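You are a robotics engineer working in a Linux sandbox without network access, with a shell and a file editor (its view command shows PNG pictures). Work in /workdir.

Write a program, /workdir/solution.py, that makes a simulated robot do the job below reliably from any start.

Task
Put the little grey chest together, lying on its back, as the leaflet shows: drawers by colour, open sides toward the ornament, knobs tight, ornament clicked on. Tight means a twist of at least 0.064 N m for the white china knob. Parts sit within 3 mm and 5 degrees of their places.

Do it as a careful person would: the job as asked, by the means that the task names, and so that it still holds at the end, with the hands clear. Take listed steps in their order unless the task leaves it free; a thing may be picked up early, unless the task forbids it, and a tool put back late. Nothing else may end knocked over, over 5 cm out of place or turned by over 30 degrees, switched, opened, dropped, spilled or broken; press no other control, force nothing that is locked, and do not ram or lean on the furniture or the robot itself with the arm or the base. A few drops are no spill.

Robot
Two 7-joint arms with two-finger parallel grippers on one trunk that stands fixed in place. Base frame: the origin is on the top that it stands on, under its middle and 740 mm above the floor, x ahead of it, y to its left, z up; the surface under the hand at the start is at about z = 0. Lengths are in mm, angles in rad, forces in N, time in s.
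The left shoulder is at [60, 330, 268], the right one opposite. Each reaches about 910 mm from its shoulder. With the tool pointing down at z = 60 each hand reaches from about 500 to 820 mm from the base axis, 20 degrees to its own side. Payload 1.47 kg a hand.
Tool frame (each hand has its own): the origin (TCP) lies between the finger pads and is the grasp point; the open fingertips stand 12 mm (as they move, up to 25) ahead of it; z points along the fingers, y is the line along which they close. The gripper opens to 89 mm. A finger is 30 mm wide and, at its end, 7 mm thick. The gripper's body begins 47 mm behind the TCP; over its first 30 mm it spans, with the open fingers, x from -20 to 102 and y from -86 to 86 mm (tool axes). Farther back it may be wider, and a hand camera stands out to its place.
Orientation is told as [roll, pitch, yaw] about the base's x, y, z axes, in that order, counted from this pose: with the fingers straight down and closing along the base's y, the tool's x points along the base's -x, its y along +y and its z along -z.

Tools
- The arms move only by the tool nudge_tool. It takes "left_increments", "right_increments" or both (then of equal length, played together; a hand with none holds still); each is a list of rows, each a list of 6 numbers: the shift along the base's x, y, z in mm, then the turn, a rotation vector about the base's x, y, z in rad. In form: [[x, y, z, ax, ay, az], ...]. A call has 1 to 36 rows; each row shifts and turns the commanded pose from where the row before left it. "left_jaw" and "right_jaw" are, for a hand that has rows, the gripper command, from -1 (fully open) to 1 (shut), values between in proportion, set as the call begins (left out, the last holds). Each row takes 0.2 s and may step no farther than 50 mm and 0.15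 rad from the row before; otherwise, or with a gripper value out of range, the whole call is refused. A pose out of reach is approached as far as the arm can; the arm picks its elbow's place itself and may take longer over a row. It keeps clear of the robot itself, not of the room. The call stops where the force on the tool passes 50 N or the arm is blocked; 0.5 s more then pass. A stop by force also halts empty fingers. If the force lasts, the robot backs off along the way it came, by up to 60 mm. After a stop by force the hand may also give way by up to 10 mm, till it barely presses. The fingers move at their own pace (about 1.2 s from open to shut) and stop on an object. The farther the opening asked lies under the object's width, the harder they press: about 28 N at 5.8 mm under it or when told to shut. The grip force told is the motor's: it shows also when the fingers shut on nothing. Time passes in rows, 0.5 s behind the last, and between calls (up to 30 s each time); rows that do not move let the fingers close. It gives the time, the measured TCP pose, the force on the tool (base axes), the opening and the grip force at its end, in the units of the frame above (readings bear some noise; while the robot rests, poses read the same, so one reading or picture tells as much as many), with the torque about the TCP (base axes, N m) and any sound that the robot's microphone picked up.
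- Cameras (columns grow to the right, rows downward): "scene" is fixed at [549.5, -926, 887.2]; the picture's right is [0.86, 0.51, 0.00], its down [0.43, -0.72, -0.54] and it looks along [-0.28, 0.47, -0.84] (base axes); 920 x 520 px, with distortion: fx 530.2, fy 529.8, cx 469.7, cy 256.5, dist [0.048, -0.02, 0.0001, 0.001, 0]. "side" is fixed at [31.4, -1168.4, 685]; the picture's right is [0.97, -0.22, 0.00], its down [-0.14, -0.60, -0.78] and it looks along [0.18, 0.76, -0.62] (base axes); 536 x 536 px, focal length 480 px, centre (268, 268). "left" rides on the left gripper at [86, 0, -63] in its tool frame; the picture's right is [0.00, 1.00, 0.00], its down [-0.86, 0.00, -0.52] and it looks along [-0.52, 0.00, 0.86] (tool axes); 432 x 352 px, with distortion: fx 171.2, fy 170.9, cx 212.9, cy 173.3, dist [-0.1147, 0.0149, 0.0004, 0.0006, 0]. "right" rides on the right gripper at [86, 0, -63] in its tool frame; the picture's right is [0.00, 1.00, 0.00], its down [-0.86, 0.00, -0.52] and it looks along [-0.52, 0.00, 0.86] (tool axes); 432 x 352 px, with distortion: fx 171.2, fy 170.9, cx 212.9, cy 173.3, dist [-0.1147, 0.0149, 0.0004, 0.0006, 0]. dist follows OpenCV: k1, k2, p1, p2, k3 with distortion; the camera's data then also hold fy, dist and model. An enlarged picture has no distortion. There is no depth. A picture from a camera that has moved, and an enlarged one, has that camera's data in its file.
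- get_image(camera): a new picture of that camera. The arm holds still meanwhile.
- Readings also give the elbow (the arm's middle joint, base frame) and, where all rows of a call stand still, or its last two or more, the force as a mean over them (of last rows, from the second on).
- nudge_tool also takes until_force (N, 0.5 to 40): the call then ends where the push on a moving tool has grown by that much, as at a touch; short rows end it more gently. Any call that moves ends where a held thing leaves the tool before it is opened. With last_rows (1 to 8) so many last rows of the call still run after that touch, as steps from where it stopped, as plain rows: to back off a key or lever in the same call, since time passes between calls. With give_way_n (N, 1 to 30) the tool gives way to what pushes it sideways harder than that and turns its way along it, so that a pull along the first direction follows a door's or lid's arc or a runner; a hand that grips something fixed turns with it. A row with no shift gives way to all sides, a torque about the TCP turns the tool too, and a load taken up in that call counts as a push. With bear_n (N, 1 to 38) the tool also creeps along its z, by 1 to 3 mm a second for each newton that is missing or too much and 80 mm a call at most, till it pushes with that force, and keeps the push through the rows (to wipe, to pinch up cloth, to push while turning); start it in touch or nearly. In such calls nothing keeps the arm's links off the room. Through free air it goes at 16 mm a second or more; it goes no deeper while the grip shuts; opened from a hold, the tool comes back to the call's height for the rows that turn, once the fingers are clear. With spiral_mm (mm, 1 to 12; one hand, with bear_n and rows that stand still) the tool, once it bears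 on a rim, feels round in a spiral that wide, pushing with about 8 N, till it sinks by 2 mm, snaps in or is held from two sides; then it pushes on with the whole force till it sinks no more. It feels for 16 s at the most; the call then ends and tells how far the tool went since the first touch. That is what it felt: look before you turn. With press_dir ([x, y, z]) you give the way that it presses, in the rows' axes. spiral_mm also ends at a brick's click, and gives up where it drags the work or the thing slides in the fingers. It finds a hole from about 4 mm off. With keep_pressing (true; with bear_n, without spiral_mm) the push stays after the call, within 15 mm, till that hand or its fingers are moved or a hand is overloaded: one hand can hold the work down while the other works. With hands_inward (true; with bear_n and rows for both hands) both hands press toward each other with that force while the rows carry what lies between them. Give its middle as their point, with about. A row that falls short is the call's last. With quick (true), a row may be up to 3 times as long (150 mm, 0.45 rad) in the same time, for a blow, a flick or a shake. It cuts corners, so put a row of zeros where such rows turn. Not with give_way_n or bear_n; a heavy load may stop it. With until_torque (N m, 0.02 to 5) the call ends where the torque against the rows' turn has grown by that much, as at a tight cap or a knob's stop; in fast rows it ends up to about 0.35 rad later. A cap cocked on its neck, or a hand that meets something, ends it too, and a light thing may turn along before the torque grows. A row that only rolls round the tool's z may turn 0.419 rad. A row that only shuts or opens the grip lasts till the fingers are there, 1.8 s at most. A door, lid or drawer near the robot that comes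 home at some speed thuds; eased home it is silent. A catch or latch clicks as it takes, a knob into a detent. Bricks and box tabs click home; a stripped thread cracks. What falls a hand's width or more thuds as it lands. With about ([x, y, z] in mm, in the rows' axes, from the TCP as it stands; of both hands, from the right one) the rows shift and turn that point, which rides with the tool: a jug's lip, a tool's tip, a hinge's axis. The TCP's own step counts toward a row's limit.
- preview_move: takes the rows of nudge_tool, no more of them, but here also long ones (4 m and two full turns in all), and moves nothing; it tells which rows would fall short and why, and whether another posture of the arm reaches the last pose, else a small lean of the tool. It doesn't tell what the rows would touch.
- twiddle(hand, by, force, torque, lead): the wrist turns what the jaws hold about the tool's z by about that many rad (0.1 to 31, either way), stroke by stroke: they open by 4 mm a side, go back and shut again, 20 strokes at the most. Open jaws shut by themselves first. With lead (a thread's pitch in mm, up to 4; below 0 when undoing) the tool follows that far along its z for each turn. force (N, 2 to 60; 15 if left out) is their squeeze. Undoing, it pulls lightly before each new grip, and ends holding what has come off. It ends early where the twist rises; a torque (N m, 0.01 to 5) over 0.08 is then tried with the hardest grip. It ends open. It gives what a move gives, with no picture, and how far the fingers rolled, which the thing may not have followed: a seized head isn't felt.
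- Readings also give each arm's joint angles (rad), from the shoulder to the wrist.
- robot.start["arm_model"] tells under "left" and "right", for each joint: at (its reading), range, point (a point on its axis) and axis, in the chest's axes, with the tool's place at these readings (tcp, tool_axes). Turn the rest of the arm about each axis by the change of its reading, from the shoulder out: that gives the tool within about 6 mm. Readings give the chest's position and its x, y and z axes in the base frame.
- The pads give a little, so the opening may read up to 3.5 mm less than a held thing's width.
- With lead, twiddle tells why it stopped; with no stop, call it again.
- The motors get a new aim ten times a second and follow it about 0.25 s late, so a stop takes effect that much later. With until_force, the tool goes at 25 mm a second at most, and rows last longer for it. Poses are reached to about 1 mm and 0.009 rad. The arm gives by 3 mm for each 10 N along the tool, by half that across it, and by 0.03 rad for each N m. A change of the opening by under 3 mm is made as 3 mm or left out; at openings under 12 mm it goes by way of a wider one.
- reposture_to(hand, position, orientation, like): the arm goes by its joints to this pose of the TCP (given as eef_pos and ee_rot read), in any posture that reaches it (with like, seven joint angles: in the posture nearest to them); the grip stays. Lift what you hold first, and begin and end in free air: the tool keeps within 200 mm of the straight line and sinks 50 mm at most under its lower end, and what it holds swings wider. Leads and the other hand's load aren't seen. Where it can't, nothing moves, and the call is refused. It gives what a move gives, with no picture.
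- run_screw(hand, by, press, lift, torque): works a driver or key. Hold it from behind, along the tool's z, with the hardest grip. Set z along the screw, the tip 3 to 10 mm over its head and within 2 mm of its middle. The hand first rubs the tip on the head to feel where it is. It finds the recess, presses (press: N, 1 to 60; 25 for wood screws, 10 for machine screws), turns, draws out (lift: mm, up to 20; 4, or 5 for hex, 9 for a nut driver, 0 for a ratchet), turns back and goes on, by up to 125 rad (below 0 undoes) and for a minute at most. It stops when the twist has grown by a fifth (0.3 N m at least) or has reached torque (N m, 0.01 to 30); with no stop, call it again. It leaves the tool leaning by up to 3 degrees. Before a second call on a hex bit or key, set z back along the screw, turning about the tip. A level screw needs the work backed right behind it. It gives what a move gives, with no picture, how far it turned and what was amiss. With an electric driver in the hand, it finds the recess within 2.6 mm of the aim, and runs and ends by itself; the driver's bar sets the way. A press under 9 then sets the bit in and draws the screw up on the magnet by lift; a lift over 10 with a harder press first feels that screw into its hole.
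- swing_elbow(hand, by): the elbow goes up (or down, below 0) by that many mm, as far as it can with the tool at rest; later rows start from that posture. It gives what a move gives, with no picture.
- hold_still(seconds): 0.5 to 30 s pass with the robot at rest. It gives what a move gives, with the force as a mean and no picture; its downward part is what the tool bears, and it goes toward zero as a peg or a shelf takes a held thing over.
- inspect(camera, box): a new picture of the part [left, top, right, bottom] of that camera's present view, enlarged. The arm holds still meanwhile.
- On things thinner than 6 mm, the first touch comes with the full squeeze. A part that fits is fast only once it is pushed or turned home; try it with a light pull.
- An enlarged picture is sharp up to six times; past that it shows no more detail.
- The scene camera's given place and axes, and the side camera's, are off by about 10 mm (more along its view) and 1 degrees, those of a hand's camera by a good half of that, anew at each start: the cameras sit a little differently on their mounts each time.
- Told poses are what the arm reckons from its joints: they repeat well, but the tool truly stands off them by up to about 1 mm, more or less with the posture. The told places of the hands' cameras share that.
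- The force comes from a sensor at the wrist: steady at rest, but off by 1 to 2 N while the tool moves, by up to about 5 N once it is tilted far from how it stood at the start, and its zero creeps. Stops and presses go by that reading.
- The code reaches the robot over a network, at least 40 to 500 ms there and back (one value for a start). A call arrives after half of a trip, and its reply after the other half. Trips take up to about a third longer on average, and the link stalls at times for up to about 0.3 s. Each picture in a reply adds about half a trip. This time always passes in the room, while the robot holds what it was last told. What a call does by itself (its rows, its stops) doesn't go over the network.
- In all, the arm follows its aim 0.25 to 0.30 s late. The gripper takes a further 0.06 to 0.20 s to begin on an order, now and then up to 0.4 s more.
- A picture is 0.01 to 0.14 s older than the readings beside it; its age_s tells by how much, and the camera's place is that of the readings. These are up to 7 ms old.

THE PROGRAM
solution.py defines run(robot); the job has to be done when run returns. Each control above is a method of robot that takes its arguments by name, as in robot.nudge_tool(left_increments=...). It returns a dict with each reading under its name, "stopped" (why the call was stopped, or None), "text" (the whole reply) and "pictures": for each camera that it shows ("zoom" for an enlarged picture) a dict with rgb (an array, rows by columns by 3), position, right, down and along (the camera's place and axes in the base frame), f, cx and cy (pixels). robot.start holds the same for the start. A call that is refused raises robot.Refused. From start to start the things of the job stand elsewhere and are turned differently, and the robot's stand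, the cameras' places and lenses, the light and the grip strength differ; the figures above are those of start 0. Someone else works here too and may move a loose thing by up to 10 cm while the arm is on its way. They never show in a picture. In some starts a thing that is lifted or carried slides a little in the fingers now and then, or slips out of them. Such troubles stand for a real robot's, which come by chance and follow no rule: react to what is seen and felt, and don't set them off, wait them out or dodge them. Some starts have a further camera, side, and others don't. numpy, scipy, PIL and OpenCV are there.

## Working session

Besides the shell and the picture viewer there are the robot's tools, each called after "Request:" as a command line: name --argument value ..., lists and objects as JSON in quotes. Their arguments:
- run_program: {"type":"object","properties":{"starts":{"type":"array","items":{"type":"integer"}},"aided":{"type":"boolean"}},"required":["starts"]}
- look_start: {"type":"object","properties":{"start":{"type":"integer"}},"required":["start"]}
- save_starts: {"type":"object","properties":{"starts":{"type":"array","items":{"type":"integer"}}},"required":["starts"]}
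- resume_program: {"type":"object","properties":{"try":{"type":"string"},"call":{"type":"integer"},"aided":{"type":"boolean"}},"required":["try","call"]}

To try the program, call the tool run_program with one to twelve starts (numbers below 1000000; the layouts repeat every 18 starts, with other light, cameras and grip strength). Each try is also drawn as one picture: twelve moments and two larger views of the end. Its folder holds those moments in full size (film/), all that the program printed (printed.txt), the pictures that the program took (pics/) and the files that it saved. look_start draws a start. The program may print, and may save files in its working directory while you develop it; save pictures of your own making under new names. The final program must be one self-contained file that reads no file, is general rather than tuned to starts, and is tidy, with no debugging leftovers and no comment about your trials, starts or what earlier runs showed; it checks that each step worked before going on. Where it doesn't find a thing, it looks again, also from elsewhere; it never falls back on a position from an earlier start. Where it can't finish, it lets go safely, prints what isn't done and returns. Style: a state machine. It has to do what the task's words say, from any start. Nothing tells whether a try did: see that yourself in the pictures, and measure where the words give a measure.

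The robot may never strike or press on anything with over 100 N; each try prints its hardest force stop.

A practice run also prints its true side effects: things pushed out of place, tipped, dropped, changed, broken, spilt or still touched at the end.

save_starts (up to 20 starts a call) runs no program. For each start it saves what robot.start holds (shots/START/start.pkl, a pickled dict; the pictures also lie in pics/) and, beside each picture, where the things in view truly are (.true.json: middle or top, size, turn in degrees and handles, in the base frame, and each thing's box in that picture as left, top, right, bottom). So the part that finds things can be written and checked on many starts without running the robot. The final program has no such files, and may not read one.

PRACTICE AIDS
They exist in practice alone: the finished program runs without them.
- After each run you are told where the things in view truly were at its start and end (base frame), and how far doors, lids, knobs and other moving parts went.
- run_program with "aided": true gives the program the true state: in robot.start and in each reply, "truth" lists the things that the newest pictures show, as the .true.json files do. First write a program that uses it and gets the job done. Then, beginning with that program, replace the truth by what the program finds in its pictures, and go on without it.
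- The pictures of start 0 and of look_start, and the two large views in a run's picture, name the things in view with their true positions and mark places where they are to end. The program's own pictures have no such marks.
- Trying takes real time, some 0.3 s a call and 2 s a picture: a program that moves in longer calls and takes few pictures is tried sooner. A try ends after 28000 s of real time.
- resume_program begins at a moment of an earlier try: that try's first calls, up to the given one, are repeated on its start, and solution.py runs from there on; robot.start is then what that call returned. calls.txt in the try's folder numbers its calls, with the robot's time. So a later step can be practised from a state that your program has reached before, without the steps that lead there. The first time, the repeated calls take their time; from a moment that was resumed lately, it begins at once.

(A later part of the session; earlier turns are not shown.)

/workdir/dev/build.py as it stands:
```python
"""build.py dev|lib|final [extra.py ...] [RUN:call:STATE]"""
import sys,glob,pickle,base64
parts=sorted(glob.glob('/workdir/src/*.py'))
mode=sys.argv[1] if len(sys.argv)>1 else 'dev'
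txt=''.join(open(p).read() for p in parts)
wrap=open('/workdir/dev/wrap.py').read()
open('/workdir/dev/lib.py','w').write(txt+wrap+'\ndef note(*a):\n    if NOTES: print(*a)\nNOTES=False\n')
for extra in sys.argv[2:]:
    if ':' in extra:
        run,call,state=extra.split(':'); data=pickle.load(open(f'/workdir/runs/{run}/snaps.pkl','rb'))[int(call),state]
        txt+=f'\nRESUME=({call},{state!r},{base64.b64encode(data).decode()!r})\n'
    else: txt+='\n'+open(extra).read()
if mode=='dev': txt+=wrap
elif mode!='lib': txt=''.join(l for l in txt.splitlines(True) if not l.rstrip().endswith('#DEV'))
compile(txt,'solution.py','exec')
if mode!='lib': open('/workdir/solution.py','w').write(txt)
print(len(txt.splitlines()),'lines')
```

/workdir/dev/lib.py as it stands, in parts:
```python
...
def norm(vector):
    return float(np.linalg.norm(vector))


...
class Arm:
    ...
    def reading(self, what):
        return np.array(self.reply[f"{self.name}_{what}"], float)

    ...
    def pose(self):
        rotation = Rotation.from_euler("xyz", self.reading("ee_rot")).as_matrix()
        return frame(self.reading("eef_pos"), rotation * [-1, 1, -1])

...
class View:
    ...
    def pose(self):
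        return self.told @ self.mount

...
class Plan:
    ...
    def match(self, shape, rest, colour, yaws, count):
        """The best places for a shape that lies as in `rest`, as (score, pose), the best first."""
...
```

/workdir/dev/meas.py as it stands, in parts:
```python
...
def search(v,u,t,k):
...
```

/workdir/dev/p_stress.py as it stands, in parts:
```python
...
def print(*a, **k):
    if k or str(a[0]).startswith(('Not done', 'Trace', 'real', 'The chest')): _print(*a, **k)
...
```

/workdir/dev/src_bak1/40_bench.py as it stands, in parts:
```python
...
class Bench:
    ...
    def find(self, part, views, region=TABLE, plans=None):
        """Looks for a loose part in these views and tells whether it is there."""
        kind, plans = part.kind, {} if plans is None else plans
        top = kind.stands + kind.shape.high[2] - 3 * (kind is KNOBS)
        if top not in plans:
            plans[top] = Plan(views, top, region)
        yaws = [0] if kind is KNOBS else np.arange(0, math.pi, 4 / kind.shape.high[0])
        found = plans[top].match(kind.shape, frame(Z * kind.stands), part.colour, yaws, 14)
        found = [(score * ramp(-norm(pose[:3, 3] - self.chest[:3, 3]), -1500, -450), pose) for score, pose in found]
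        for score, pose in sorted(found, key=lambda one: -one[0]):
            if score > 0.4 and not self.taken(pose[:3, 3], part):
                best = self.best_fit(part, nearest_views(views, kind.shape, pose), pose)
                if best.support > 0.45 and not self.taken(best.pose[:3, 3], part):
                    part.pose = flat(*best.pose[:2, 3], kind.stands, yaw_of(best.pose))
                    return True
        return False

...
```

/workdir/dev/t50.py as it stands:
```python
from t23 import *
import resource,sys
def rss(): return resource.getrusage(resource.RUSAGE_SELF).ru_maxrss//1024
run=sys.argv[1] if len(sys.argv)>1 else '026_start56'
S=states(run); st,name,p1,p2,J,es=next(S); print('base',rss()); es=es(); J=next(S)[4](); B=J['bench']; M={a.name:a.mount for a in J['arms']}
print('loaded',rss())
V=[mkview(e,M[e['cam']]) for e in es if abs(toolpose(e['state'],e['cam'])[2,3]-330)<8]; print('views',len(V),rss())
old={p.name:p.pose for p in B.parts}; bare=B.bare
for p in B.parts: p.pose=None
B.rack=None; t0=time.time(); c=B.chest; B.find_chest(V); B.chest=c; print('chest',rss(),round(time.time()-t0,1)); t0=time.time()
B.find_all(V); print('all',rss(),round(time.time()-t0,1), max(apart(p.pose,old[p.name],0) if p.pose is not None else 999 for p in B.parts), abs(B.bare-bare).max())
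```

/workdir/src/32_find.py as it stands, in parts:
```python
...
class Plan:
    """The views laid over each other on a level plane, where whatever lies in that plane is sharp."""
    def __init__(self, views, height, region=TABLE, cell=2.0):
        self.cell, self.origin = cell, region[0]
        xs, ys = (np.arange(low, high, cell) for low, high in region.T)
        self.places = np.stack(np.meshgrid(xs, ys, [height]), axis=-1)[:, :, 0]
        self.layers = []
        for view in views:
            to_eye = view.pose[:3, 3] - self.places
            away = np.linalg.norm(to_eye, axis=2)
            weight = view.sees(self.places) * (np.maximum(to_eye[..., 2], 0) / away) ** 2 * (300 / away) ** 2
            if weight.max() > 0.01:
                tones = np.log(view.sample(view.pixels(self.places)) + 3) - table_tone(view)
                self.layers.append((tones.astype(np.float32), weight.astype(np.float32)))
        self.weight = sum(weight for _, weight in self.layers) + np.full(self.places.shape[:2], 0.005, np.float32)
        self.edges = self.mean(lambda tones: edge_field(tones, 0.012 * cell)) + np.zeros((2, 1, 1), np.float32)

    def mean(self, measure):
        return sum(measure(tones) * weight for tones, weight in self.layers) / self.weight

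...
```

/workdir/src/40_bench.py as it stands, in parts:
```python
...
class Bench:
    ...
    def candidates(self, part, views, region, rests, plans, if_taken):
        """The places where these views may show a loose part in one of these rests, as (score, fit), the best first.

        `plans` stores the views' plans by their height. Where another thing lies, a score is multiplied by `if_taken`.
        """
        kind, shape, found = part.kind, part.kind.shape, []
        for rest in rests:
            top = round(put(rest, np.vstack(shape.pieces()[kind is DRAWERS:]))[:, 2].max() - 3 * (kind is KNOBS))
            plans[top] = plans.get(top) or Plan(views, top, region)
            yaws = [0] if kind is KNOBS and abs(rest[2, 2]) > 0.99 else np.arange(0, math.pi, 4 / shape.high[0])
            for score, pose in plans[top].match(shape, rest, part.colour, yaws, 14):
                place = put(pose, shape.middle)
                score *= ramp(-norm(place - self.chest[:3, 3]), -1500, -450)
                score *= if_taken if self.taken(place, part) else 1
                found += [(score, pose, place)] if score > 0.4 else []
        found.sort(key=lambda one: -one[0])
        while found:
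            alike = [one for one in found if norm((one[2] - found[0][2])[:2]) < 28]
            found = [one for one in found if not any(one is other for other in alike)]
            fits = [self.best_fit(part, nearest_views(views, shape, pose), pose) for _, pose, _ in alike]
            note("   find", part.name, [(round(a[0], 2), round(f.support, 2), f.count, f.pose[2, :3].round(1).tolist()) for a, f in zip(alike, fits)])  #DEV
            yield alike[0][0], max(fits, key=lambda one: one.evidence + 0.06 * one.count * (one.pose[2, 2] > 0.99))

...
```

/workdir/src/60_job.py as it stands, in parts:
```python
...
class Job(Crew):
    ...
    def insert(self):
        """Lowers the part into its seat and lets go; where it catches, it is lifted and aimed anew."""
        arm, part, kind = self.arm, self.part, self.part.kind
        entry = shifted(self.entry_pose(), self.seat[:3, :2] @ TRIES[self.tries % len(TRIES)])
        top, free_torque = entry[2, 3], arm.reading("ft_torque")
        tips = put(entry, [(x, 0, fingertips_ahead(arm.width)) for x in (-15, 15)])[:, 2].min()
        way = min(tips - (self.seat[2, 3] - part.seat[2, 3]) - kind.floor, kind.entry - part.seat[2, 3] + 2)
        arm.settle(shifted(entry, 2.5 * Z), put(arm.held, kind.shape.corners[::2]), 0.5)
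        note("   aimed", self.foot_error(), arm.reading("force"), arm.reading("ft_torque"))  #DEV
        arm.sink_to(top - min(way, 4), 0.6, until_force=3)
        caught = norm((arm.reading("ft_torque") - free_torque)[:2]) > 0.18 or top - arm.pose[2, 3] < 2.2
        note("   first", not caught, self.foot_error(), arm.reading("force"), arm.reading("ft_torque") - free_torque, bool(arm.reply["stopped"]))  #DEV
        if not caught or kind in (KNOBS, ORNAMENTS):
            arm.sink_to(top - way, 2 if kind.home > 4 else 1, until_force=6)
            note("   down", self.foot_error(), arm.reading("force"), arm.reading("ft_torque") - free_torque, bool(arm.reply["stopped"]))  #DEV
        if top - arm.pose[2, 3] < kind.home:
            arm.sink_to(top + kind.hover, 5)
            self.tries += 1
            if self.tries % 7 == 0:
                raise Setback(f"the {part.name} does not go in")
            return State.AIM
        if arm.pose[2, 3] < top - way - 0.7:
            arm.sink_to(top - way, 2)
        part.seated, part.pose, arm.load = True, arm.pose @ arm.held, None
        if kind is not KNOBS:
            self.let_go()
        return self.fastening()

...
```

```bash
cd /workdir; awk '/^\[.* n88 /{p=1} /^\[.* n222 /{p=0} p' runs/026_start58/notes.txt | cut -c1-175 | head -100; cat dev/pics.py
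```

```text
[207s n88 c88 r426] NEXT long divider
[207s n88 c88 r426] PICK right short divider
   errand right [-0.62 -0.32 -0.    2.33  0.    1.13 -2.28] 22 28 False [ 367. -549.    8.]
   seen 0.85 53 [ 1.144  1.286  0.     0.     0.    -0.003]
   close 0.76 175 [ 0.448 -0.941  0.522 -0.001  0.     0.002]
   grip 6.1 [-0.12  0.03  0.04] [0.  0.  0.2]
[237s n101 c101 r450] CARRY right short divider
   chest 0.88 239 [-0.496  0.173 -0.013 -0.    -0.001  0.   ]
[240s n104 c104 r506] AIM right short divider
   held 0 [0.77 0.86 0.91 0.79 0.77] 107 [ 0.418 -0.137  0.015 -0.    -0.     0.002] [ 1.276 -0.086 -2.096 -0.    -0.001  0.003]
   held 2 [0.75 0.8  0.91 0.8  0.71] 467 [ 0.924 -0.446 -0.157 -0.001  0.     0.005] [ 2.953 -0.35  -2.489 -0.001  0.012  0.006]
   chest 0.87 954 [ 0.262 -0.053  0.502 -0.    -0.003  0.001]
[277s n109 c109 r536] INSERT right short divider
   aimed [-0.1  0.   2.6 -2.9  4.1 -0.9] [ 0.3  0.  -0.3] [0.01 0.04 0.  ]
   first False [-0.4  0.   0.9 -2.9  5.1 -0.9] [-0.1  0.3  0. ] [-0.06  0.03  0.  ] True
[285s n112 c112 r541] AIM right short divider
   held 0 [0.93 0.93 0.93 0.75 0.75] 107 [ 1.435  0.008 -0.064 -0.    -0.     0.001] [ 1.68   0.012 -0.39  -0.    -0.001  0.001]
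   held 2 [0.63 0.75 0.89 0.79 0.68] 383 [ 2.688 -0.342  0.016 -0.002  0.001  0.006] [ 3.637 -0.342 -3.225 -0.     0.018  0.007]
   chest 0.9 949 [ 0.013  0.043  0.327  0.    -0.003 -0.   ]
[288s n117 c117 r551] INSERT right short divider
   aimed [ 0.1  0.3  3.   2.8 -7.3 -1.7] [-0.1  0.  -0.6] [ 0.01 -0.01  0.  ]
   first False [-0.   0.2  2.2  2.8 -7.3 -1.7] [ 0.  -0.1  0.3] [ 0.04 -0.03  0.01] True
[296s n120 c120 r555] AIM right short divider
   held 0 [0.91 0.92 0.92 0.83 0.73] 107 [ 1.005 -0.298 -0.066 -0.    -0.001  0.   ] [ 1.321 -0.286 -0.631 -0.    -0.001  0.   ]
   held 2 [0.71 0.78 0.88 0.72 0.82] 456 [ 1.291 -0.526 -0.222 -0.001  0.     0.005] [ 0.149 -0.521 -0.221 -0.001 -0.012  0.005]
   chest 0.87 953 [-0.201  0.118  0.174  0.    -0.003  0.001]
[298s n125 c125 r564] INSERT right short divider
   aimed [-0.1 -0.5  2.1 -3.9  3.9 -0.5] [-0.1  0.1 -0.1] [ 0.   -0.02  0.01]
   first False [-0.4 -0.7 -3.9  2.1  5.9  2.6] [-0.3 -1.4  1.3] [-0.19 -0.04 -0.09] False
[308s n128 c128 r572] AIM right short divider
   held 0 [0.96 0.8  0.93 0.87 0.93] 107 [ 0.641 -0.258 -0.062 -0.    -0.    -0.   ] [ 1.024 -0.244 -0.804 -0.    -0.    -0.   ]
   held 0 [0.74 0.81 0.86 0.79 0.84] 456 [ 1.347 -0.659 -0.093  0.     0.     0.005] [ 2.301 -0.621 -1.681  0.     0.003  0.005]
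   chest 0.9 950 [ 0.025 -0.153  0.319  0.001 -0.003 -0.   ]
[311s n133 c133 r580] INSERT right short divider
   aimed [-0.1  0.7  2.5 -5.  -2.3  5.2] [-0.2  0.  -0.2] [ 0.02 -0.03  0.  ]
   first False [ 0.3  0.7 -4.1  2.1 -5.2  1.2] [-0.5  2.   1. ] [ 0.17  0.13 -0.09] False
[326s n140 c140 r591] AIM right short divider
   held 0 [0.89 0.79 0.95 0.83 0.8 ] 107 [ 1.208 -0.291 -0.064 -0.    -0.     0.001] [ 1.535 -0.285 -0.725 -0.    -0.     0.001]
   held 0 [0.78 0.78 0.79 0.88 0.63] 458 [ 1.566 -0.203 -0.153 -0.001 -0.     0.005] [ 2.129 -0.175 -1.385 -0.001  0.     0.006]
   chest 0.88 953 [-0.218  0.238  0.351 -0.    -0.003 -0.   ]
[328s n145 c145 r599] INSERT right short divider
   aimed [-0.9 -0.1  2.8  3.7 -1.8  5. ] [ 0.4  0.1 -0.2] [-0.01  0.05  0.  ]
   first True [ 0.  -0.  -3.3  3.7 -2.8  5. ] [-0.4  0.2 -0.1] [-0.04 -0.03  0.01] True
   down [ 0.1 -0.2 -4.1  3.7 -2.8  5. ] [-0.7 -0.3 -0.1] [-0.02 -0.07  0.  ] True
[342s n150 c150 r608] AIM right short divider
   held 4 [0.78 0.84 0.92 0.86 0.95] 109 [ 0.338 -0.394 -0.023 -0.    -0.     0.001] [ 4.286 -0.4    0.989 -0.001  0.048  0.004]
   held 2 [0.68 0.69 0.76 0.66 0.65] 470 [ 1.72  -0.076 -0.089 -0.002  0.    -0.001] [ 3.617 -0.292 -2.344 -0.002  0.011  0.006]
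   chest 0.92 901 [ 0.303 -0.207  0.488 -0.    -0.003  0.   ]
   held 2 [0.87 0.87 0.91 0.81 0.73] 113 [ 1.365 -0.384  0.012 -0.    -0.     0.001] [ 1.886 -0.32  -4.997 -0.002 -0.02   0.005]
   held 2 [0.77 0.79 0.9  0.79 0.71] 458 [ 1.092 -0.516 -0.175 -0.001  0.     0.006] [ 3.911 -0.305 -2.901 -0.002  0.019  0.008]
   chest 0.9 965 [ 0.229  0.02   0.305  0.    -0.003  0.   ]
[349s n160 c160 r624] INSERT right short divider
   aimed [ 1.  -0.1  2.4 -0.2  0.1 -6.6] [ 0.4 -0.2  0.2] [0.04 0.04 0.  ]
   first False [ 0.6 -0.6  1.2 -4.2  4.1 -6.6] [0.1 0.1 1.1] [ 0.   -0.04  0.  ] True
[357s n163 c163 r628] AIM right short divider
   held 2 [0.72 0.85 0.91 0.82 0.73] 114 [ 0.102 -0.577 -0.012 -0.    -0.    -0.   ] [ 7.003 -0.4   -5.882 -0.002  0.045  0.006]
   held 1 [0.68 0.79 0.7  0.91 0.7 ] 439 [ 1.299  0.413 -0.115 -0.002  0.    -0.001] [ 1.874  0.101 -1.693 -0.001  0.     0.005]
   chest 0.89 982 [-0.126  0.259  0.349 -0.    -0.003 -0.   ]
   held 0 [0.9  0.94 0.96 0.87 0.89] 107 [ 0.581  0.067 -0.049 -0.    -0.     0.   ] [ 1.013  0.073 -0.869 -0.    -0.001  0.001]
   held 0 [0.78 0.8  0.9  0.8  0.82] 456 [ 1.144 -0.215 -0.167 -0.001  0.     0.004] [ 1.774 -0.185 -1.554 -0.001  0.001  0.004]
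   chest 0.88 951 [-0.183 -0.012  0.261  0.    -0.003  0.   ]
[364s n173 c173 r645] INSERT right short divider
   aimed [ 0.1 -1.2  2.7  1.  -2.4 -3. ] [ 0.1 -0.2 -0.3] [0.04 0.01 0.  ]
   first True [-0.3 -1.  -3.6  1.  -2.4 -3. ] [-0.1 -0.5  0.3] [-0.03 -0.08 -0.02] True
   down [-0.3 -1.  -3.8  1.  -2.4 -3. ] [-0.6 -0.4  0.4] [-0.05 -0.04 -0.02] True
!!! INSERT: the right short divider does not go in
[381s n181 c181 r659] RECOVER right short divider
[381s n181 c181 r659] REROUTE right short divider
[381s n181 c181 r660] SET_ASIDE right short divider
   aside [ 0.49  0.13 -0.17] [0.1 0.1 0.7] [250.  20.   0.]
[402s n189 c189 r676] PICK right short divider
   errand right [ 1.07 -0.25 -0.    2.26  0.    1.12 -1.28] 28 28 False [250.  20.   0.]
   seen 1.0 73 [0.8   0.287 0.    0.    0.    0.006]
   close 1.0 252 [ 0.059  0.357  0.77  -0.    -0.002  0.   ]
   grip 6.1 [-0.41 -0.36 -0.16] [0.1 0.  0.3]
[428s n203 c203 r699] CARRY right short divider
   chest 0.88 222 [-0.571 -0.544 -0.334  0.     0.    -0.001]
[431s n206 c206 r705] AIM right short divider
   held 0 [0.71 0.67 0.85 0.76 0.69] 107 [ 1.639  0.586  0.011 -0.    -0.     0.001] [ 2.405  0.623 -1.688 -0.    -0.001  0.001]
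   held 1 [0.65 0.75 0.72 0.69 0.69] 356 [ 0.917  0.965 -0.101 -0.001 -0.     0.005] [ 2.022  1.001 -2.018 -0.001  0.002  0.005]
   chest 0.91 863 [-0.12  -0.518  1.129 -0.002  0.003 -0.002]
[438s n211 c211 r715] INSERT right short divider
   aimed [-0.4 -0.9  2.6  1.5 -0.5 -2. ] [-0.1 -0.1 -0.1] [ 0.02 -0.02  0.  ]
   first True [ 0.7 -0.4 -2.6 -0.5 -4.5  0. ] [ 1.1 -0.8  0.3] [ 0.01 -0.14  0.03] True
   down [  0.2  -0.5 -46.    0.5  -2.5  -2.2] [1.3 0.5 0.1] [-0.01 -0.05 -0.02] False
[458s n218 c218 r734] CHECK right short divider
   press None -0.04 [-0.5  0.1  0.6]
"""pics.py RUN n0 n1 [kind]: tiles the pictures taken between two calls."""
import sys; sys.path.insert(0,'/workdir/dev')
from util import *
run,a,b=sys.argv[1],int(sys.argv[2]),int(sys.argv[3])
es=load('/workdir/runs/'+run,lambda e:a<=e['n']<=b)
if len(sys.argv)>4: es=[e for e in es if e['kind'] in sys.argv[4].split(',')]
ims=[]
for e in es[:12]:
    im=cv2.resize(np.asarray(e['pic']['rgb']).astype(np.uint8),(400,326)); cv2.putText(im,str(e['n']),(4,20),0,.7,(255,255,0),2); ims.append(im)
while len(ims)%4: ims.append(np.zeros_like(ims[0]))
cv2.imwrite('/workdir/v/a.png',np.vstack([np.hstack(ims[i:i+4]) for i in range(0,len(ims),4)])[...,::-1]); print(len(es))
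```

```bash
cd /workdir; cat > dev/tries.py <<'EOF'
import re,sys,glob,numpy as np,collections
np.set_printoptions(suppress=True,precision=1)
for f in sorted(glob.glob(f'/workdir/runs/{sys.argv[1]}*/notes.txt')):
    C=collections.OrderedDict(); H=collections.defaultdict(list); arm=None; M={}
    for l in open(f):
        m=re.match(r'\[.*\] (\w+) (.*)',l)
        if m:
            name=m[2]
            if m[1]=='INSERT': C[name]=C.get(name,0)+1
        if l.startswith('   errand'): arm=l.split()[1]
        if l.startswith('   mount'): M[l.split()[1]]=l.split()[2:4]
        if l.startswith('   held'):
            A=[np.array(x.split(),float) for x in re.findall(r'\[([-\d. e]+)\]',l)]; n=int(re.search(r'\] (\d+) \[',l)[1])
            if n>170 and 'knob' not in name: H[arm,name.split()[-1][:3]].append(np.r_[A[1][0],A[2][[0,2]]])
    print(f.split('/')[3][4:],''.join(str(min(c,9)) for c in C.values()),' '.join(f'{k[0][0]}-{k[1]}{np.median(v,axis=0)}' for k,v in H.items()))
EOF
python dev/tries.py 026; python dev/tries.py 022;  python dev/tries.py 020
```

```text
start54 1111111111112111 r-div[ 0.1  0.3 -1.2] r-dra[ 1.2  1.1 -0.6] l-dra[0.3 7.6 2.4] r-orn[ 1.3  1.3 -0.5]
start55 1111111111111111 r-div[-0.6 -0.4 -0.8] l-dra[ 0.4  0.5 -0.3] l-orn[-0.4  0.1 -1. ]
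start56 1111111111111112 r-div[-0.6 -0.1 -1. ] l-dra[ 0.5  0.6 -1.1]
start57  
start58 1811111111111111 r-div[ 1.1  2.  -1.7] r-dra[ 0.8  1.  -0.9] l-dra[ 0.3  0.4 -0.7] r-orn[-0.6 -0.  -1.3]
start59 2211112111111112 r-div[-1.3 -1.5  0.1] l-dra[ 0.4  0.3 -0.4] r-dra[1.4 0.8 2.5] l-orn[-0.1  0.3 -0.5]
start60 1111111111111111 r-div[ 0.6  1.1 -0.7] r-dra[-0.6 -0.8  0.6] r-orn[1.1 0.2 3.2]
start61 1111111111111111 r-div[-0.2  0.2 -1.1] l-dra[ 0.   0.1 -0.5] l-orn[0.2 0.1 0.1]
start62 1111111121111111 r-div[-0.3 -0.  -0.9] l-dra[-0.2 -0.2 -0.7] r-dra[-0.8 -0.7 -0.4] r-orn[ 0.6  0.6 -0.2]
start63  
start64 5111111111111111 r-div[ 0.4  0.1 -0.2] l-dra[-0.6 -0.6 -0.3] r-dra[ 0.2  0.4 -1.2]
start65 1211111111111112 r-div[ 0.2  1.  -1.4] l-dra[ 0.4  0.4 -0.8] r-dra[ 1.2  1.3 -1. ]
start41 1111111111111111 r-div[ 0.2  0.4 -1.3] l-dra[ 0.3  0.3 -0.5] r-dra[-0.2 -0.2 -0.7] l-orn[0.6 0.5 0. ]
start43  
start44 2211111112112112 r-div[ 0.4  0.4 -0.9] l-dra[ 0.6  0.6 -0.7] r-dra[ 0.1  0.3 -0.6]
start45 1111111 r-div[-0.5 -0.4 -1. ] r-dra[-0.2 -0.2 -0.3] l-dra[-0.   0.1 -0.6]
start47 1111111111111111 r-div[ 0.7  0.7 -0.4] l-dra[ 0.   0.1 -0.4] r-dra[ 0.6  0.7 -0.4] r-orn[-1.  -0.9 -0.4]
start49 1111111111111111 r-div[ 0.9  1.1 -0.2] r-dra[ 1.3  1.4 -0.5] l-dra[ 0.1  0.2 -0.2] r-orn[-0.2 -0.   0. ]
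start50 1111111111111111 r-div[ 1.1 -0.4  1.6] l-div[-0.   0.4 -0.4] l-dra[0.3 0.2 0.2] r-dra[ 2.9  2.9 -0. ] l-orn[0.9 0.4 1.4]
start51 1111111111111111 r-div[ 0.1  1.1 -1.4] r-dra[ 0.3  0.4 -0.8] l-dra[ 0.3  0.4 -0.9] r-orn[-0.4 -0.3 -0.9]Traceback (most recent call last):
  File "/workdir/dev/tries.py", line 13, in <module>
    A=[np.array(x.split(),float) for x in re.findall(r'\[([-\d. e]+)\]',l)]; n=int(re.search(r'\] (\d+) \[',l)[1])
                                                                                   ~~~~~~~~~~~~~~~~~~~~~~~~~~~^^^
TypeError: 'NoneType' object is not subscriptable
```

```bash
cd /workdir; python dev/pics.py 026_start58 104 109
```

```text
5
```

View /workdir/v/a.png

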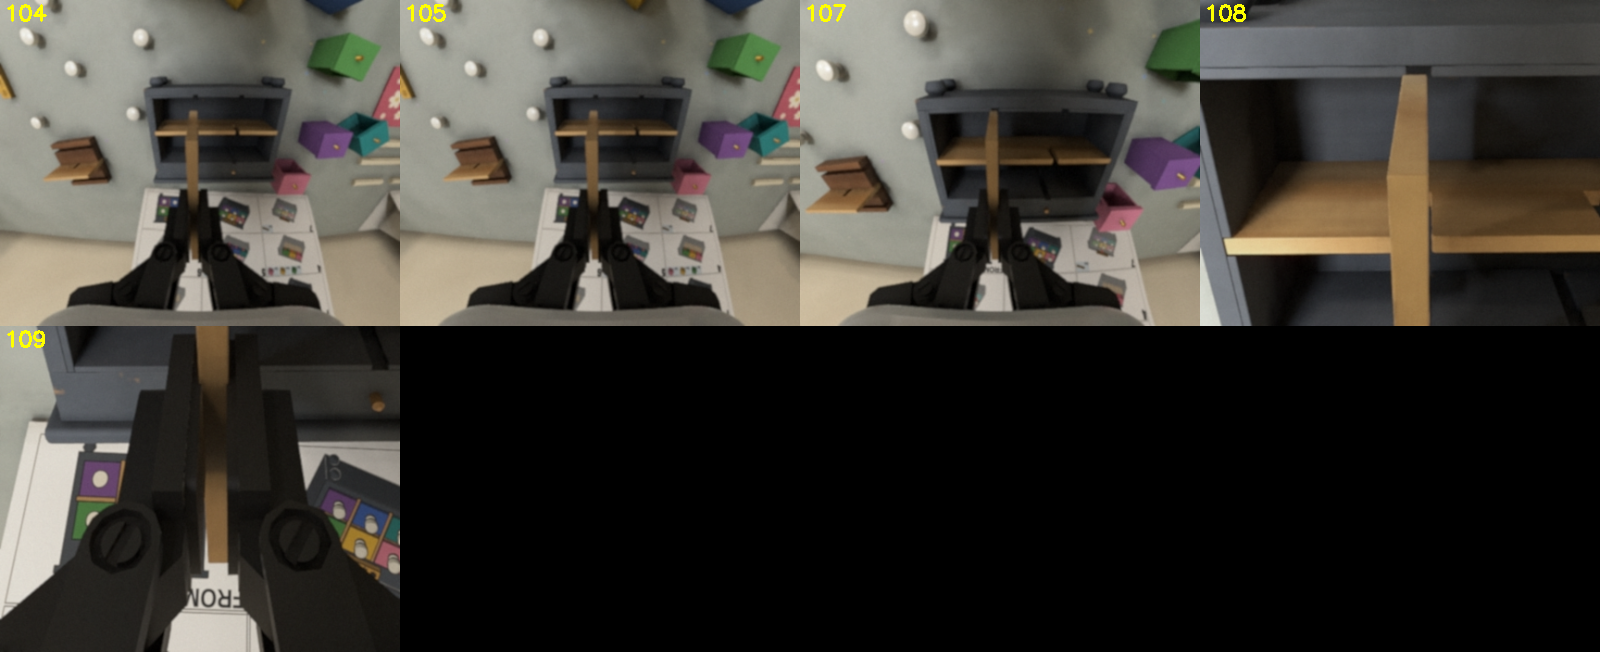

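```bash
cd /workdir; f(){ echo "== $1 $2"; awk -v w="$2" '/^\[/{p=index($0,w)>0} p && /held|aimed|first|down|grip/' runs/$1/notes.txt | cut -c1-165; }; f 026_start64 'long divider'; f 026_start59 'long divider';  f 026_start59 'right short'; f 026_start65 'right short';  f 022_start44 'long divider';  f 022_start44 'right short'
```

```text
== 026_start64 long divider
   grip 6.1 [0.48 0.35 0.14] [0.4 0.2 0.1]
   held 0 [0.92 0.92 0.96 0.78 0.82] 117 [ 0.233  1.087 -0.075 -0.    -0.001 -0.002] [ 0.15   1.085 -0.225 -0.    -0.002 -0.002]
   held 0 [0.85 0.95 0.92 0.79 0.85] 342 [ 0.41   1.197 -0.039  0.    -0.    -0.002] [ 0.315  1.204 -0.152  0.    -0.002 -0.002]
   aimed [0.  0.4 2.6 2.  1.6 0.7] [-0.1 -0.2 -0.4] [ 0.05 -0.01  0.  ]
   first True [ 0.2  0.1 -3.9  2.   1.6  0.7] [-0.1  0.1 -0.4] [0. 0. 0.] False
   down [ 0.1  0.2 -4.5  4.  -2.4  0.7] [-0.3 -0.7  0.2] [-0.02  0.01  0.  ] True
   held 0 [0.83 0.88 0.96 0.81 0.85] 117 [ 0.462  1.038  0.009 -0.    -0.    -0.   ] [ 0.394  1.034  0.105 -0.    -0.002 -0.   ]
   held 0 [0.87 0.89 0.93 0.79 0.84] 342 [ 0.4    0.908  0.107 -0.    -0.    -0.001] [ 0.11   0.911 -0.169 -0.    -0.005 -0.001]
   aimed [ 0.2 -0.4  2.3 -5.  -3.4  0.2] [-0.1  0.1 -0.2] [ 0.   -0.01 -0.01]
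   first True [ 0.2 -0.1 -4.3 -5.  -3.4  0.2] [-0.2  0.1 -0.3] [-0.02 -0.04  0.02] False
   down [-0.4 -0.  -5.4 -3.  -0.4 -1.8] [ 0.4  0.3 -0.1] [-0.05  0.05  0.02] True
   held 2 [0.88 0.89 0.96 0.9  0.86] 117 [ 0.597  0.959  0.013 -0.    -0.    -0.001] [-0.41   0.982  0.218 -0.    -0.016 -0.002]
   held 1 [0.84 0.92 0.92 0.61 0.87] 344 [ 0.171  0.968  0.038 -0.    -0.001 -0.002] [-0.21   0.973 -0.334 -0.    -0.007 -0.002]
   aimed [ 0.4 -1.   2.7 -5.   2.1 -1.1] [ 0.   0.1 -0.6] [0.01 0.01 0.  ]
   first True [ 0.6 -0.6 -3.7 -3.  -2.   0.9] [-0.6  0.1  0.5] [0.06 0.07 0.05] True
   down [ 0.1 -0.8 -4.6 -3.   2.   0.9] [-0.6 -0.3 -0.2] [0.   0.04 0.03] True
   held 0 [0.9  0.93 0.93 0.65 0.86] 117 [ 0.206  0.951 -0.049 -0.    -0.001 -0.001] [ 0.114  0.954 -0.292 -0.    -0.002 -0.001]
   held 0 [0.84 0.87 0.93 0.76 0.86] 341 [ 0.234  1.244  0.238 -0.    -0.001 -0.003] [ 0.131  1.249  0.318 -0.    -0.002 -0.003]
   aimed [ 0.1  1.1  3.2  3.  -0.7 -0. ] [-0.1  0.  -0.2] [0.01 0.   0.  ]
   first True [-0.   0.7 -4.5  3.  -0.7 -0. ] [ 0.1  0.1 -0.3] [0.01 0.03 0.01] False
   down [-0.2  0.6 -6.2  3.   0.3 -0. ] [ 0.2 -0.3  0.1] [-0.05  0.04  0.  ] True
   held 0 [0.87 0.89 0.95 0.72 0.83] 117 [ 0.36   0.72  -0.02  -0.    -0.    -0.001] [ 2.403  0.719 -1.682  0.     0.001 -0.001]
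   held 0 [0.86 0.88 0.93 0.75 0.88] 336 [ 0.234  0.891  0.055 -0.    -0.    -0.002] [-0.066  0.893 -0.304 -0.    -0.005 -0.002]
   aimed [-1.3  0.   2.1  4.  -0.5 -1.2] [-0.1  0.  -0.3] [0.   0.01 0.  ]
   first True [-1.1 -0.2 -4.1  4.  -0.5 -1.2] [-0.2  0.2 -0.2] [ 0.01 -0.01  0.  ] False
   down [ -0.8   0.2 -48.    4.   -0.5  -1.2] [-0.1  0.2  0. ] [0.01 0.02 0.04] False
== 026_start59 long divider
   grip 6.1 [-0.34  0.04  0.14] [ 0.   0.3 -0.3]
   held 0 [0.68 0.68 0.66 0.66 0.62] 159 [-0.175  1.228  0.052  0.    -0.     0.001] [-0.273  1.215  0.185  0.    -0.001  0.001]
   held 0 [0.72 0.73 0.79 0.73 0.71] 495 [-0.169  1.08   0.122  0.001 -0.001 -0.001] [-0.342  1.086  0.137  0.001 -0.004 -0.001]
   aimed [-0.5  0.1  2.8  1.1  2.6  0.3] [-0.2  0.1 -1. ] [-0.01 -0.03  0.  ]
   first True [ 0.  -0.1 -3.9  1.1  2.6  0.3] [ 0.   0.5 -0.9] [-0.03  0.01  0.  ] False
   down [ 0.1 -0.4 -5.8  2.1 -3.4 -0.7] [-0.2 -0.4 -0.4] [-0.02 -0.01  0.02] True
   held 0 [0.7  0.69 0.72 0.78 0.67] 170 [-0.197  0.963 -0.036 -0.    -0.    -0.   ] [-0.306  1.059 -1.131 -0.     0.     0.   ]
   held 0 [0.72 0.7  0.74 0.73 0.71] 501 [-0.384  0.978  0.003 -0.001 -0.001  0.001] [-0.54   0.989 -0.038 -0.001 -0.003  0.   ]
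   aimed [ 0.1 -0.1  2.5 -4.2 -0.9 -1.4] [ 0.1  0.5 -0.8] [-0.07  0.02  0.  ]
   first True [-0.2 -0.2 -4.1 -4.2 -0.9 -1.4] [-0.2  0.5 -0.6] [ 0.02 -0.03  0.  ] False
   down [ -0.1  -0.2 -48.3  -2.2   3.1  -3.4] [ 0.  -0.2 -1.2] [-0.09 -0.06 -0.02] False
== 026_start59 right short
   grip 6.1 [0.43 0.08 0.04] [ 0.2  0.4 -0.4]
   held 0 [0.85 0.85 0.86 0.77 0.62] 97 [-1.391  1.752 -0.037  0.    -0.    -0.001] [-1.344  1.774 -0.221  0.    -0.001 -0.001]
   held 0 [0.71 0.76 0.86 0.72 0.84] 442 [-1.288  0.936  0.104  0.001 -0.    -0.001] [-1.696  0.858  1.402  0.     0.001 -0.001]
   aimed [-0.4  0.4  2.6 -1.   1.5 -0.4] [ 0.3  0.4 -0.5] [-0.04  0.06  0.  ]
   first True [-0.2 -0.3 -3.8 -1.   1.5 -0.4] [ 0.2  0.6 -0.6] [-0.08  0.04  0.  ] False
   down [ -0.2  -0.5 -35.2  -1.    1.5  -0.4] [-0.3  0.3 -0.8] [-0.03 -0.02  0.  ] True
   held 0 [0.85 0.85 0.85 0.84 0.85] 97 [-1.117  0.865 -0.015  0.    -0.    -0.001] [-1.166  0.866 -0.033  0.    -0.001 -0.001]
   held 0 [0.77 0.85 0.84 0.8  0.79] 438 [-1.437  1.131  0.002 -0.    -0.001 -0.002] [-1.612  1.131 -0.014 -0.    -0.003 -0.002]
   aimed [-0.1  0.4  2.9  0.3  1.  -1. ] [ 0.4  0.7 -0.8] [-0.09  0.07  0.  ]
   first True [ 0.2  0.3 -4.6  0.3  1.  -1. ] [ 0.3  0.2 -0.5] [0.03 0.05 0.  ] False
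   down [ -0.1   0.5 -48.    0.3   1.   -1. ] [ 0.3  0.5 -0.5] [-0.02  0.05  0.  ] False
== 026_start65 right short
   grip 5.9 [-0.08  0.15  0.44] [0.3 0.  0.3]
   held 0 [0.69 0.77 0.92 0.91 0.76] 104 [ 0.143 -0.287 -0.029  0.    -0.     0.003] [ 0.629 -0.255 -1.177  0.    -0.     0.004]
   held 1 [0.62 0.78 0.84 0.81 0.69] 457 [ 0.154  0.576 -0.078 -0.     0.     0.001] [ 0.782  0.586 -1.434  0.     0.001  0.002]
   aimed [ 0.3 -0.4  2.4 -0.1  2.6 -0.7] [ 0.2 -0.1 -0.2] [0.02 0.03 0.  ]
   first True [-0.5  0.  -2.8  1.9  2.6 -0.7] [ 0.2 -0.6  0.1] [-0.03  0.01  0.01] True
   down [-0.3 -0.1 -2.6  1.9  2.6 -0.7] [ 0.1 -0.8  0.4] [ 0.02 -0.01  0.01] True
   held 1 [0.61 0.86 0.88 0.94 0.86] 104 [ 0.297  0.182 -0.014 -0.    -0.     0.004] [ 1.243  0.223 -2.056  0.     0.     0.005]
   held 0 [0.66 0.75 0.84 0.79 0.79] 446 [ 0.055  0.441 -0.066  0.    -0.     0.001] [ 1.023 -0.006 -1.677  0.     0.002  0.012]
   aimed [-0.1 -0.1  3.3 -0.1  1.9  0.5] [ 0.  -0.6  0.2] [0.09 0.   0.01]
   first True [-0.4  0.2 -4.8  1.9  1.9  0.5] [ 0.2 -0.3  0. ] [-0.03  0.01  0.  ] False
   down [ -0.4  -0.  -49.2   1.9   1.9   0.5] [ 0.3 -0.3  0. ] [-0.02 -0.02 -0.01] False
== 022_start44 long divider
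   grip 5.9 [-0.12 -0.19 -0.06] [ 0.1 -0.1  0.3]
   held 1 [0.56 0.67 0.72 0.53 0.6 ] 190 [ 0.132  0.459 -0.117  0.     0.     0.003] [ 0.035  0.502 -0.794  0.    -0.002  0.003]
   held 0 [0.72 0.8  0.8  0.62 0.72] 546 [ 0.594  0.585 -0.206 -0.001 -0.001  0.   ] [ 0.357  0.605 -0.53  -0.001 -0.005  0.   ]
   aimed [ 0.3 -0.9  2.6 -5.7 -2.4 -6.6] [-0.1 -0.2 -0.2] [ 0.05 -0.01 -0.01]
   first False [-0.5 -1.2 -2.3 -6.7  2.6 -6.5] [ 2.   0.3 -0.2] [ 0.05 -0.21 -0.01] True
   held 0 [0.73 0.73 0.73 0.59 0.68] 190 [ 0.8    0.542 -0.065 -0.    -0.001  0.001] [ 0.726  0.56  -0.24  -0.    -0.002  0.   ]
   held 0 [0.73 0.8  0.78 0.64 0.7 ] 547 [ 0.298  1.056 -0.498 -0.001 -0.    -0.001] [ 0.145  1.084 -0.86  -0.001 -0.003 -0.001]
   aimed [-0.   0.1  2.4  2.5 -1.7  4.5] [-0.2  0.1  0.1] [-0.02 -0.02 -0.01]
   first True [ 0.7  0.5 -4.4  2.5 -1.7  4.5] [ 0.3 -0.1 -0.3] [-0.06  0.02  0.01] False
   down [  0.7   0.3 -48.3   2.5  -1.7   4.5] [-0.1  0.3 -0.2] [-0.09 -0.05  0.01] False
== 022_start44 right short
   grip 5.9 [-0.46  0.05 -0.36] [ 0.3 -0.4  0.4]
   held 0 [0.78 0.78 0.72 0.64 0.53] 106 [-0.269  0.497 -0.094  0.     0.     0.001] [ 0.252  0.552 -0.808  0.     0.002  0.001]
   held 0 [0.67 0.73 0.76 0.7  0.75] 458 [ 0.352  1.372 -0.003 -0.    -0.    -0.002] [ 0.731  1.41  -1.429  0.001 -0.002 -0.001]
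   aimed [-0.4 -0.   3.  -2.  -2.1  2.7] [0.1 0.  0.1] [0.   0.04 0.  ]
   first True [-0.4 -0.1 -4.8 -2.  -2.1  2.7] [0.1 0.1 0.3] [-0.04  0.02 -0.01] False
   down [ -0.2  -0.4 -35.3  -4.   -2.1   2.7] [-0.1  0.   0.2] [-0.01  0.   -0.02] True
   held 2 [0.43 0.71 0.77 0.67 0.72] 108 [ 2.889  1.28   0.001 -0.     0.     0.   ] [ 3.702  1.351 -2.754 -0.     0.02  -0.002]
   held 0 [0.69 0.77 0.74 0.7  0.81] 446 [ 0.889  1.288 -0.067 -0.001 -0.     0.   ] [ 1.109  1.311 -0.991 -0.001 -0.002  0.001]
   aimed [-0.1  0.1  2.1  1.4  3.7 -4. ] [-0.2 -0.1  0.5] [ 0.03 -0.01  0.  ]
   first True [-0.7 -0.1 -4.   1.4  3.7 -4. ] [-0.1 -1.6  1.8] [-0.02 -0.01  0.  ] False
   down [ -1.    0.3 -48.6   1.4   3.7  -4. ] [-0.3 -0.1  0.2] [-0.01 -0.03  0.  ] False
```

```bash
cd /workdir; grep -B7 -A14 '!!! PICK: the left hand fell' runs/026_start59/notes.txt | cut -c1-165; echo; grep -B6 -A14 '!!! PICK: the fingers closed' runs/026_start60/notes.txt | cut -c1-165; echo;  grep -B7 -A6 'lies otherwise' runs/026_start60/notes.txt | cut -c1-165; grep -h -B3 'find ' runs/026_*/notes.txt | grep -A1 'seen' | cut -c1-150
```

```text
[595s n272 c272 r842] CHECK pink drawer
   press None -0.35 [-0.7  0.7  0.4]
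[604s n276 c276 r848] NEXT pink drawer
[604s n276 c276 r848] PICK purple drawer
   errand left [ 0.15 -0.31 -0.    2.32  0.    1.13 -0.62] 28 28 False [436. 274.   0.]
   seen 0.82 82 [-0.243 -0.363  0.     0.     0.    -0.   ]
   close 0.96 389 [-0.758  0.053 -0.059  0.002  0.002  0.003]
!!! PICK: the left hand fell short: stopped in row 8 (left hand): the force on the tool changed by as much as was asked; the commanded pose now lies on the row's lin
[624s n286 c286 r862] RECOVER purple drawer
[624s n286 c286 r862] PICK purple drawer
   errand left [ 0.15 -0.31  0.    2.32  0.    1.13  2.52] 13 28 False [435. 274.   0.]
   seen 0.23 56 [ 6.394 -7.534  0.     0.     0.    -1.49 ]
   find purple drawer [(0.85, 0.93, 79, [0.0, 0.0, 1.0])]
   close 0.97 348 [ 0.595  0.284 -0.269  0.002 -0.004  0.001]
!!! PICK: the purple drawer lies otherwise than it did
[639s n295 c295 r874] RECOVER purple drawer
[639s n295 c295 r874] PICK purple drawer
   errand left [ 0.25 -0.56 -0.    2.52  0.    1.18 -0.55] 28 28 False [361. 253.   0.]
   seen 0.87 82 [-0.311 -0.389  0.     0.     0.    -0.002]
   close 0.97 383 [-0.727  0.124  0.196  0.003  0.002  0.   ]
   grip 56.3 [-0.34 -0.12 -0.06] [-0.4  0.3  0.2]
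[666s n308 c308 r892] CARRY purple drawer

[426s n176 c176 r659] NEXT green drawer
[426s n176 c176 r659] PICK yellow drawer
   errand left [ 1.2   0.39 -0.    1.5   0.    1.25 -2.97] 28 28 True [ 223. -241.    0.]
   seen 0.93 84 [-1.375  0.59   0.     0.     0.    -0.004]
   close 0.98 392 [ 0.564 -0.19   0.201 -0.002  0.     0.003]
   grip 0.0 [ 0.46 -0.17  0.14] [-0.2 -0.3  0.8]
!!! PICK: the fingers closed to 0 mm, not on the yellow drawer
[468s n193 c193 r696] RECOVER yellow drawer
[468s n193 c193 r696] FIND_PART yellow drawer
   find yellow drawer [(0.81, 0.87, 112, [0.0, 0.0, 1.0]), (0.77, 0.43, 89, [0.0, -1.0, 0.0]), (0.74, 0.41, 130, [0.0, 1.0, 0.0]), (0.56, 0.56, 115, [-1.0, 0.0, 0.0]
   anyhow 8 [(0.86, 162, [0.0, 0.0, 1.0]), (0.86, 161, [0.0, 0.0, 1.0]), (0.83, 151, [-0.0, 0.0, 1.0]), (0.83, 150, [-0.0, 0.0, 1.0])]
   anyhow 8 [(0.86, 163, [0.0, 0.0, 1.0]), (0.86, 163, [0.0, 0.0, 1.0]), (0.86, 162, [0.0, 0.0, 1.0]), (0.86, 162, [0.0, 0.0, 1.0])]
   anyhow 8 [(0.78, 380, [0.0, -0.0, 1.0]), (0.78, 380, [0.0, -0.0, 1.0]), (0.78, 377, [0.0, -0.0, 1.0]), (0.7, 280, [-0.0, 0.0, 1.0])]
   anyhow 8 [(0.77, 367, [0.0, -0.0, 1.0])]
   examined True 6 4 [ 315. -273.   35.] [ 315.3 -273.4   35. ] [0. 0. 1.]
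   neighbour pink drawer 0.85 [-0.01  0.62  0.    0.    0.   -0.  ]
   neighbour purple drawer 0.8 [-0.55 -0.39  0.    0.    0.   -0.01]
[517s n217 c217 r755] PICK yellow drawer
   errand right [ 0.22 -0.76 -0.    2.64  0.    1.27  1.26] 28 28 False [ 315. -273.    0.]
   seen 0.98 58 [-0.661  0.452  0.     0.     0.     0.005]
   close 0.97 278 [-0.624  0.167  0.399  0.003  0.001 -0.003]

   press None -0.25 [-0.5 -0.5  0.2]
[906s n381 c381 r1114] NEXT pink drawer
[906s n381 c381 r1114] PICK purple drawer
   errand right [ 0.49 -0.59 -0.    2.54  0.    1.19  0.48] 28 14 False [ 328. -186.    0.]
   seen 0.26 57 [ 3.496 10.814  0.     0.     0.     1.539]
   find purple drawer [(0.76, 0.86, 86, [0.0, 0.0, 1.0])]
   close 0.94 354 [-0.421 -0.501  0.25   0.001  0.001  0.004]
!!! PICK: the purple drawer lies otherwise than it did
[920s n389 c389 r1128] RECOVER purple drawer
[920s n389 c389 r1128] PICK purple drawer
   errand right [ 0.56 -0.7  -0.    2.6   0.    1.24  1.22] 28 14 False [ 294. -182.    0.]
   seen 0.85 78 [ 0.641  0.668  0.     0.     0.    -0.002]
   close 0.95 379 [-0.734 -0.073 -0.053  0.001  0.002  0.001]
   grip 56.8 [-0.15  0.02 -0.26] [-0.6 -0.7  0.2]
   seen 0.65 31 [ 0.728  0.529  0.     0.     0.    -0.004]
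   find green drawer's knob [(0.77, 0.65, 31, [0.0, 0.0, 1.0])]
--
   seen 0.23 56 [ 6.394 -7.534  0.     0.     0.    -1.49 ]
   find purple drawer [(0.85, 0.93, 79, [0.0, 0.0, 1.0])]
--
   seen 0.26 57 [ 3.496 10.814  0.     0.     0.     1.539]
   find purple drawer [(0.76, 0.86, 86, [0.0, 0.0, 1.0])]
```

```bash
cd /workdir; cat > /tmp/e5.py <<'EOF'
from dev.ed import *
sub('40_bench.py','''            plans[top] = plans.get(top) or Plan(views, top, region)
''','''            if top not in plans:
                plans.clear()
                plans[top] = Plan(views, top, region)
''','''        `plans` stores the views' plans by their height.''','''        `plans` keeps the views' last plan by its height.''')
sub('32_find.py','''                self.layers.append((tones.astype(np.float32), weight.astype(np.float32)))
''','''                self.layers.append((np.float16(tones), np.float16(weight)))
''','''sum(measure(tones) * weight for''','''sum(measure(np.float32(tones)) * weight for''')
sub('60_job.py','''        caught = norm((arm.reading("ft_torque") - free_torque)[:2]) > 0.18 or top - arm.pose[2, 3] < 2.2
''','''        caught = abs((arm.reading("ft_torque") - free_torque) @ entry[:3, 1]) > 0.18 or top - arm.pose[2, 3] < 2.2
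''')
EOF
python /tmp/e5.py; python dev/build.py lib; cd dev; python t50.py; python - <<'EOF'
import resource
def rss(): return resource.getrusage(resource.RUSAGE_SELF).ru_maxrss//1024
import numpy; print(rss()); import cv2; print(rss()); from scipy import ndimage; print(rss()); from scipy.spatial.transform import Rotation; print(rss())
EOF
```

```text
2167 lines
base 167
loaded 180
views 10 260
chest 260 1.8
all 336 27.5 0.2427875718195618 80.0
27
42
73
77
```

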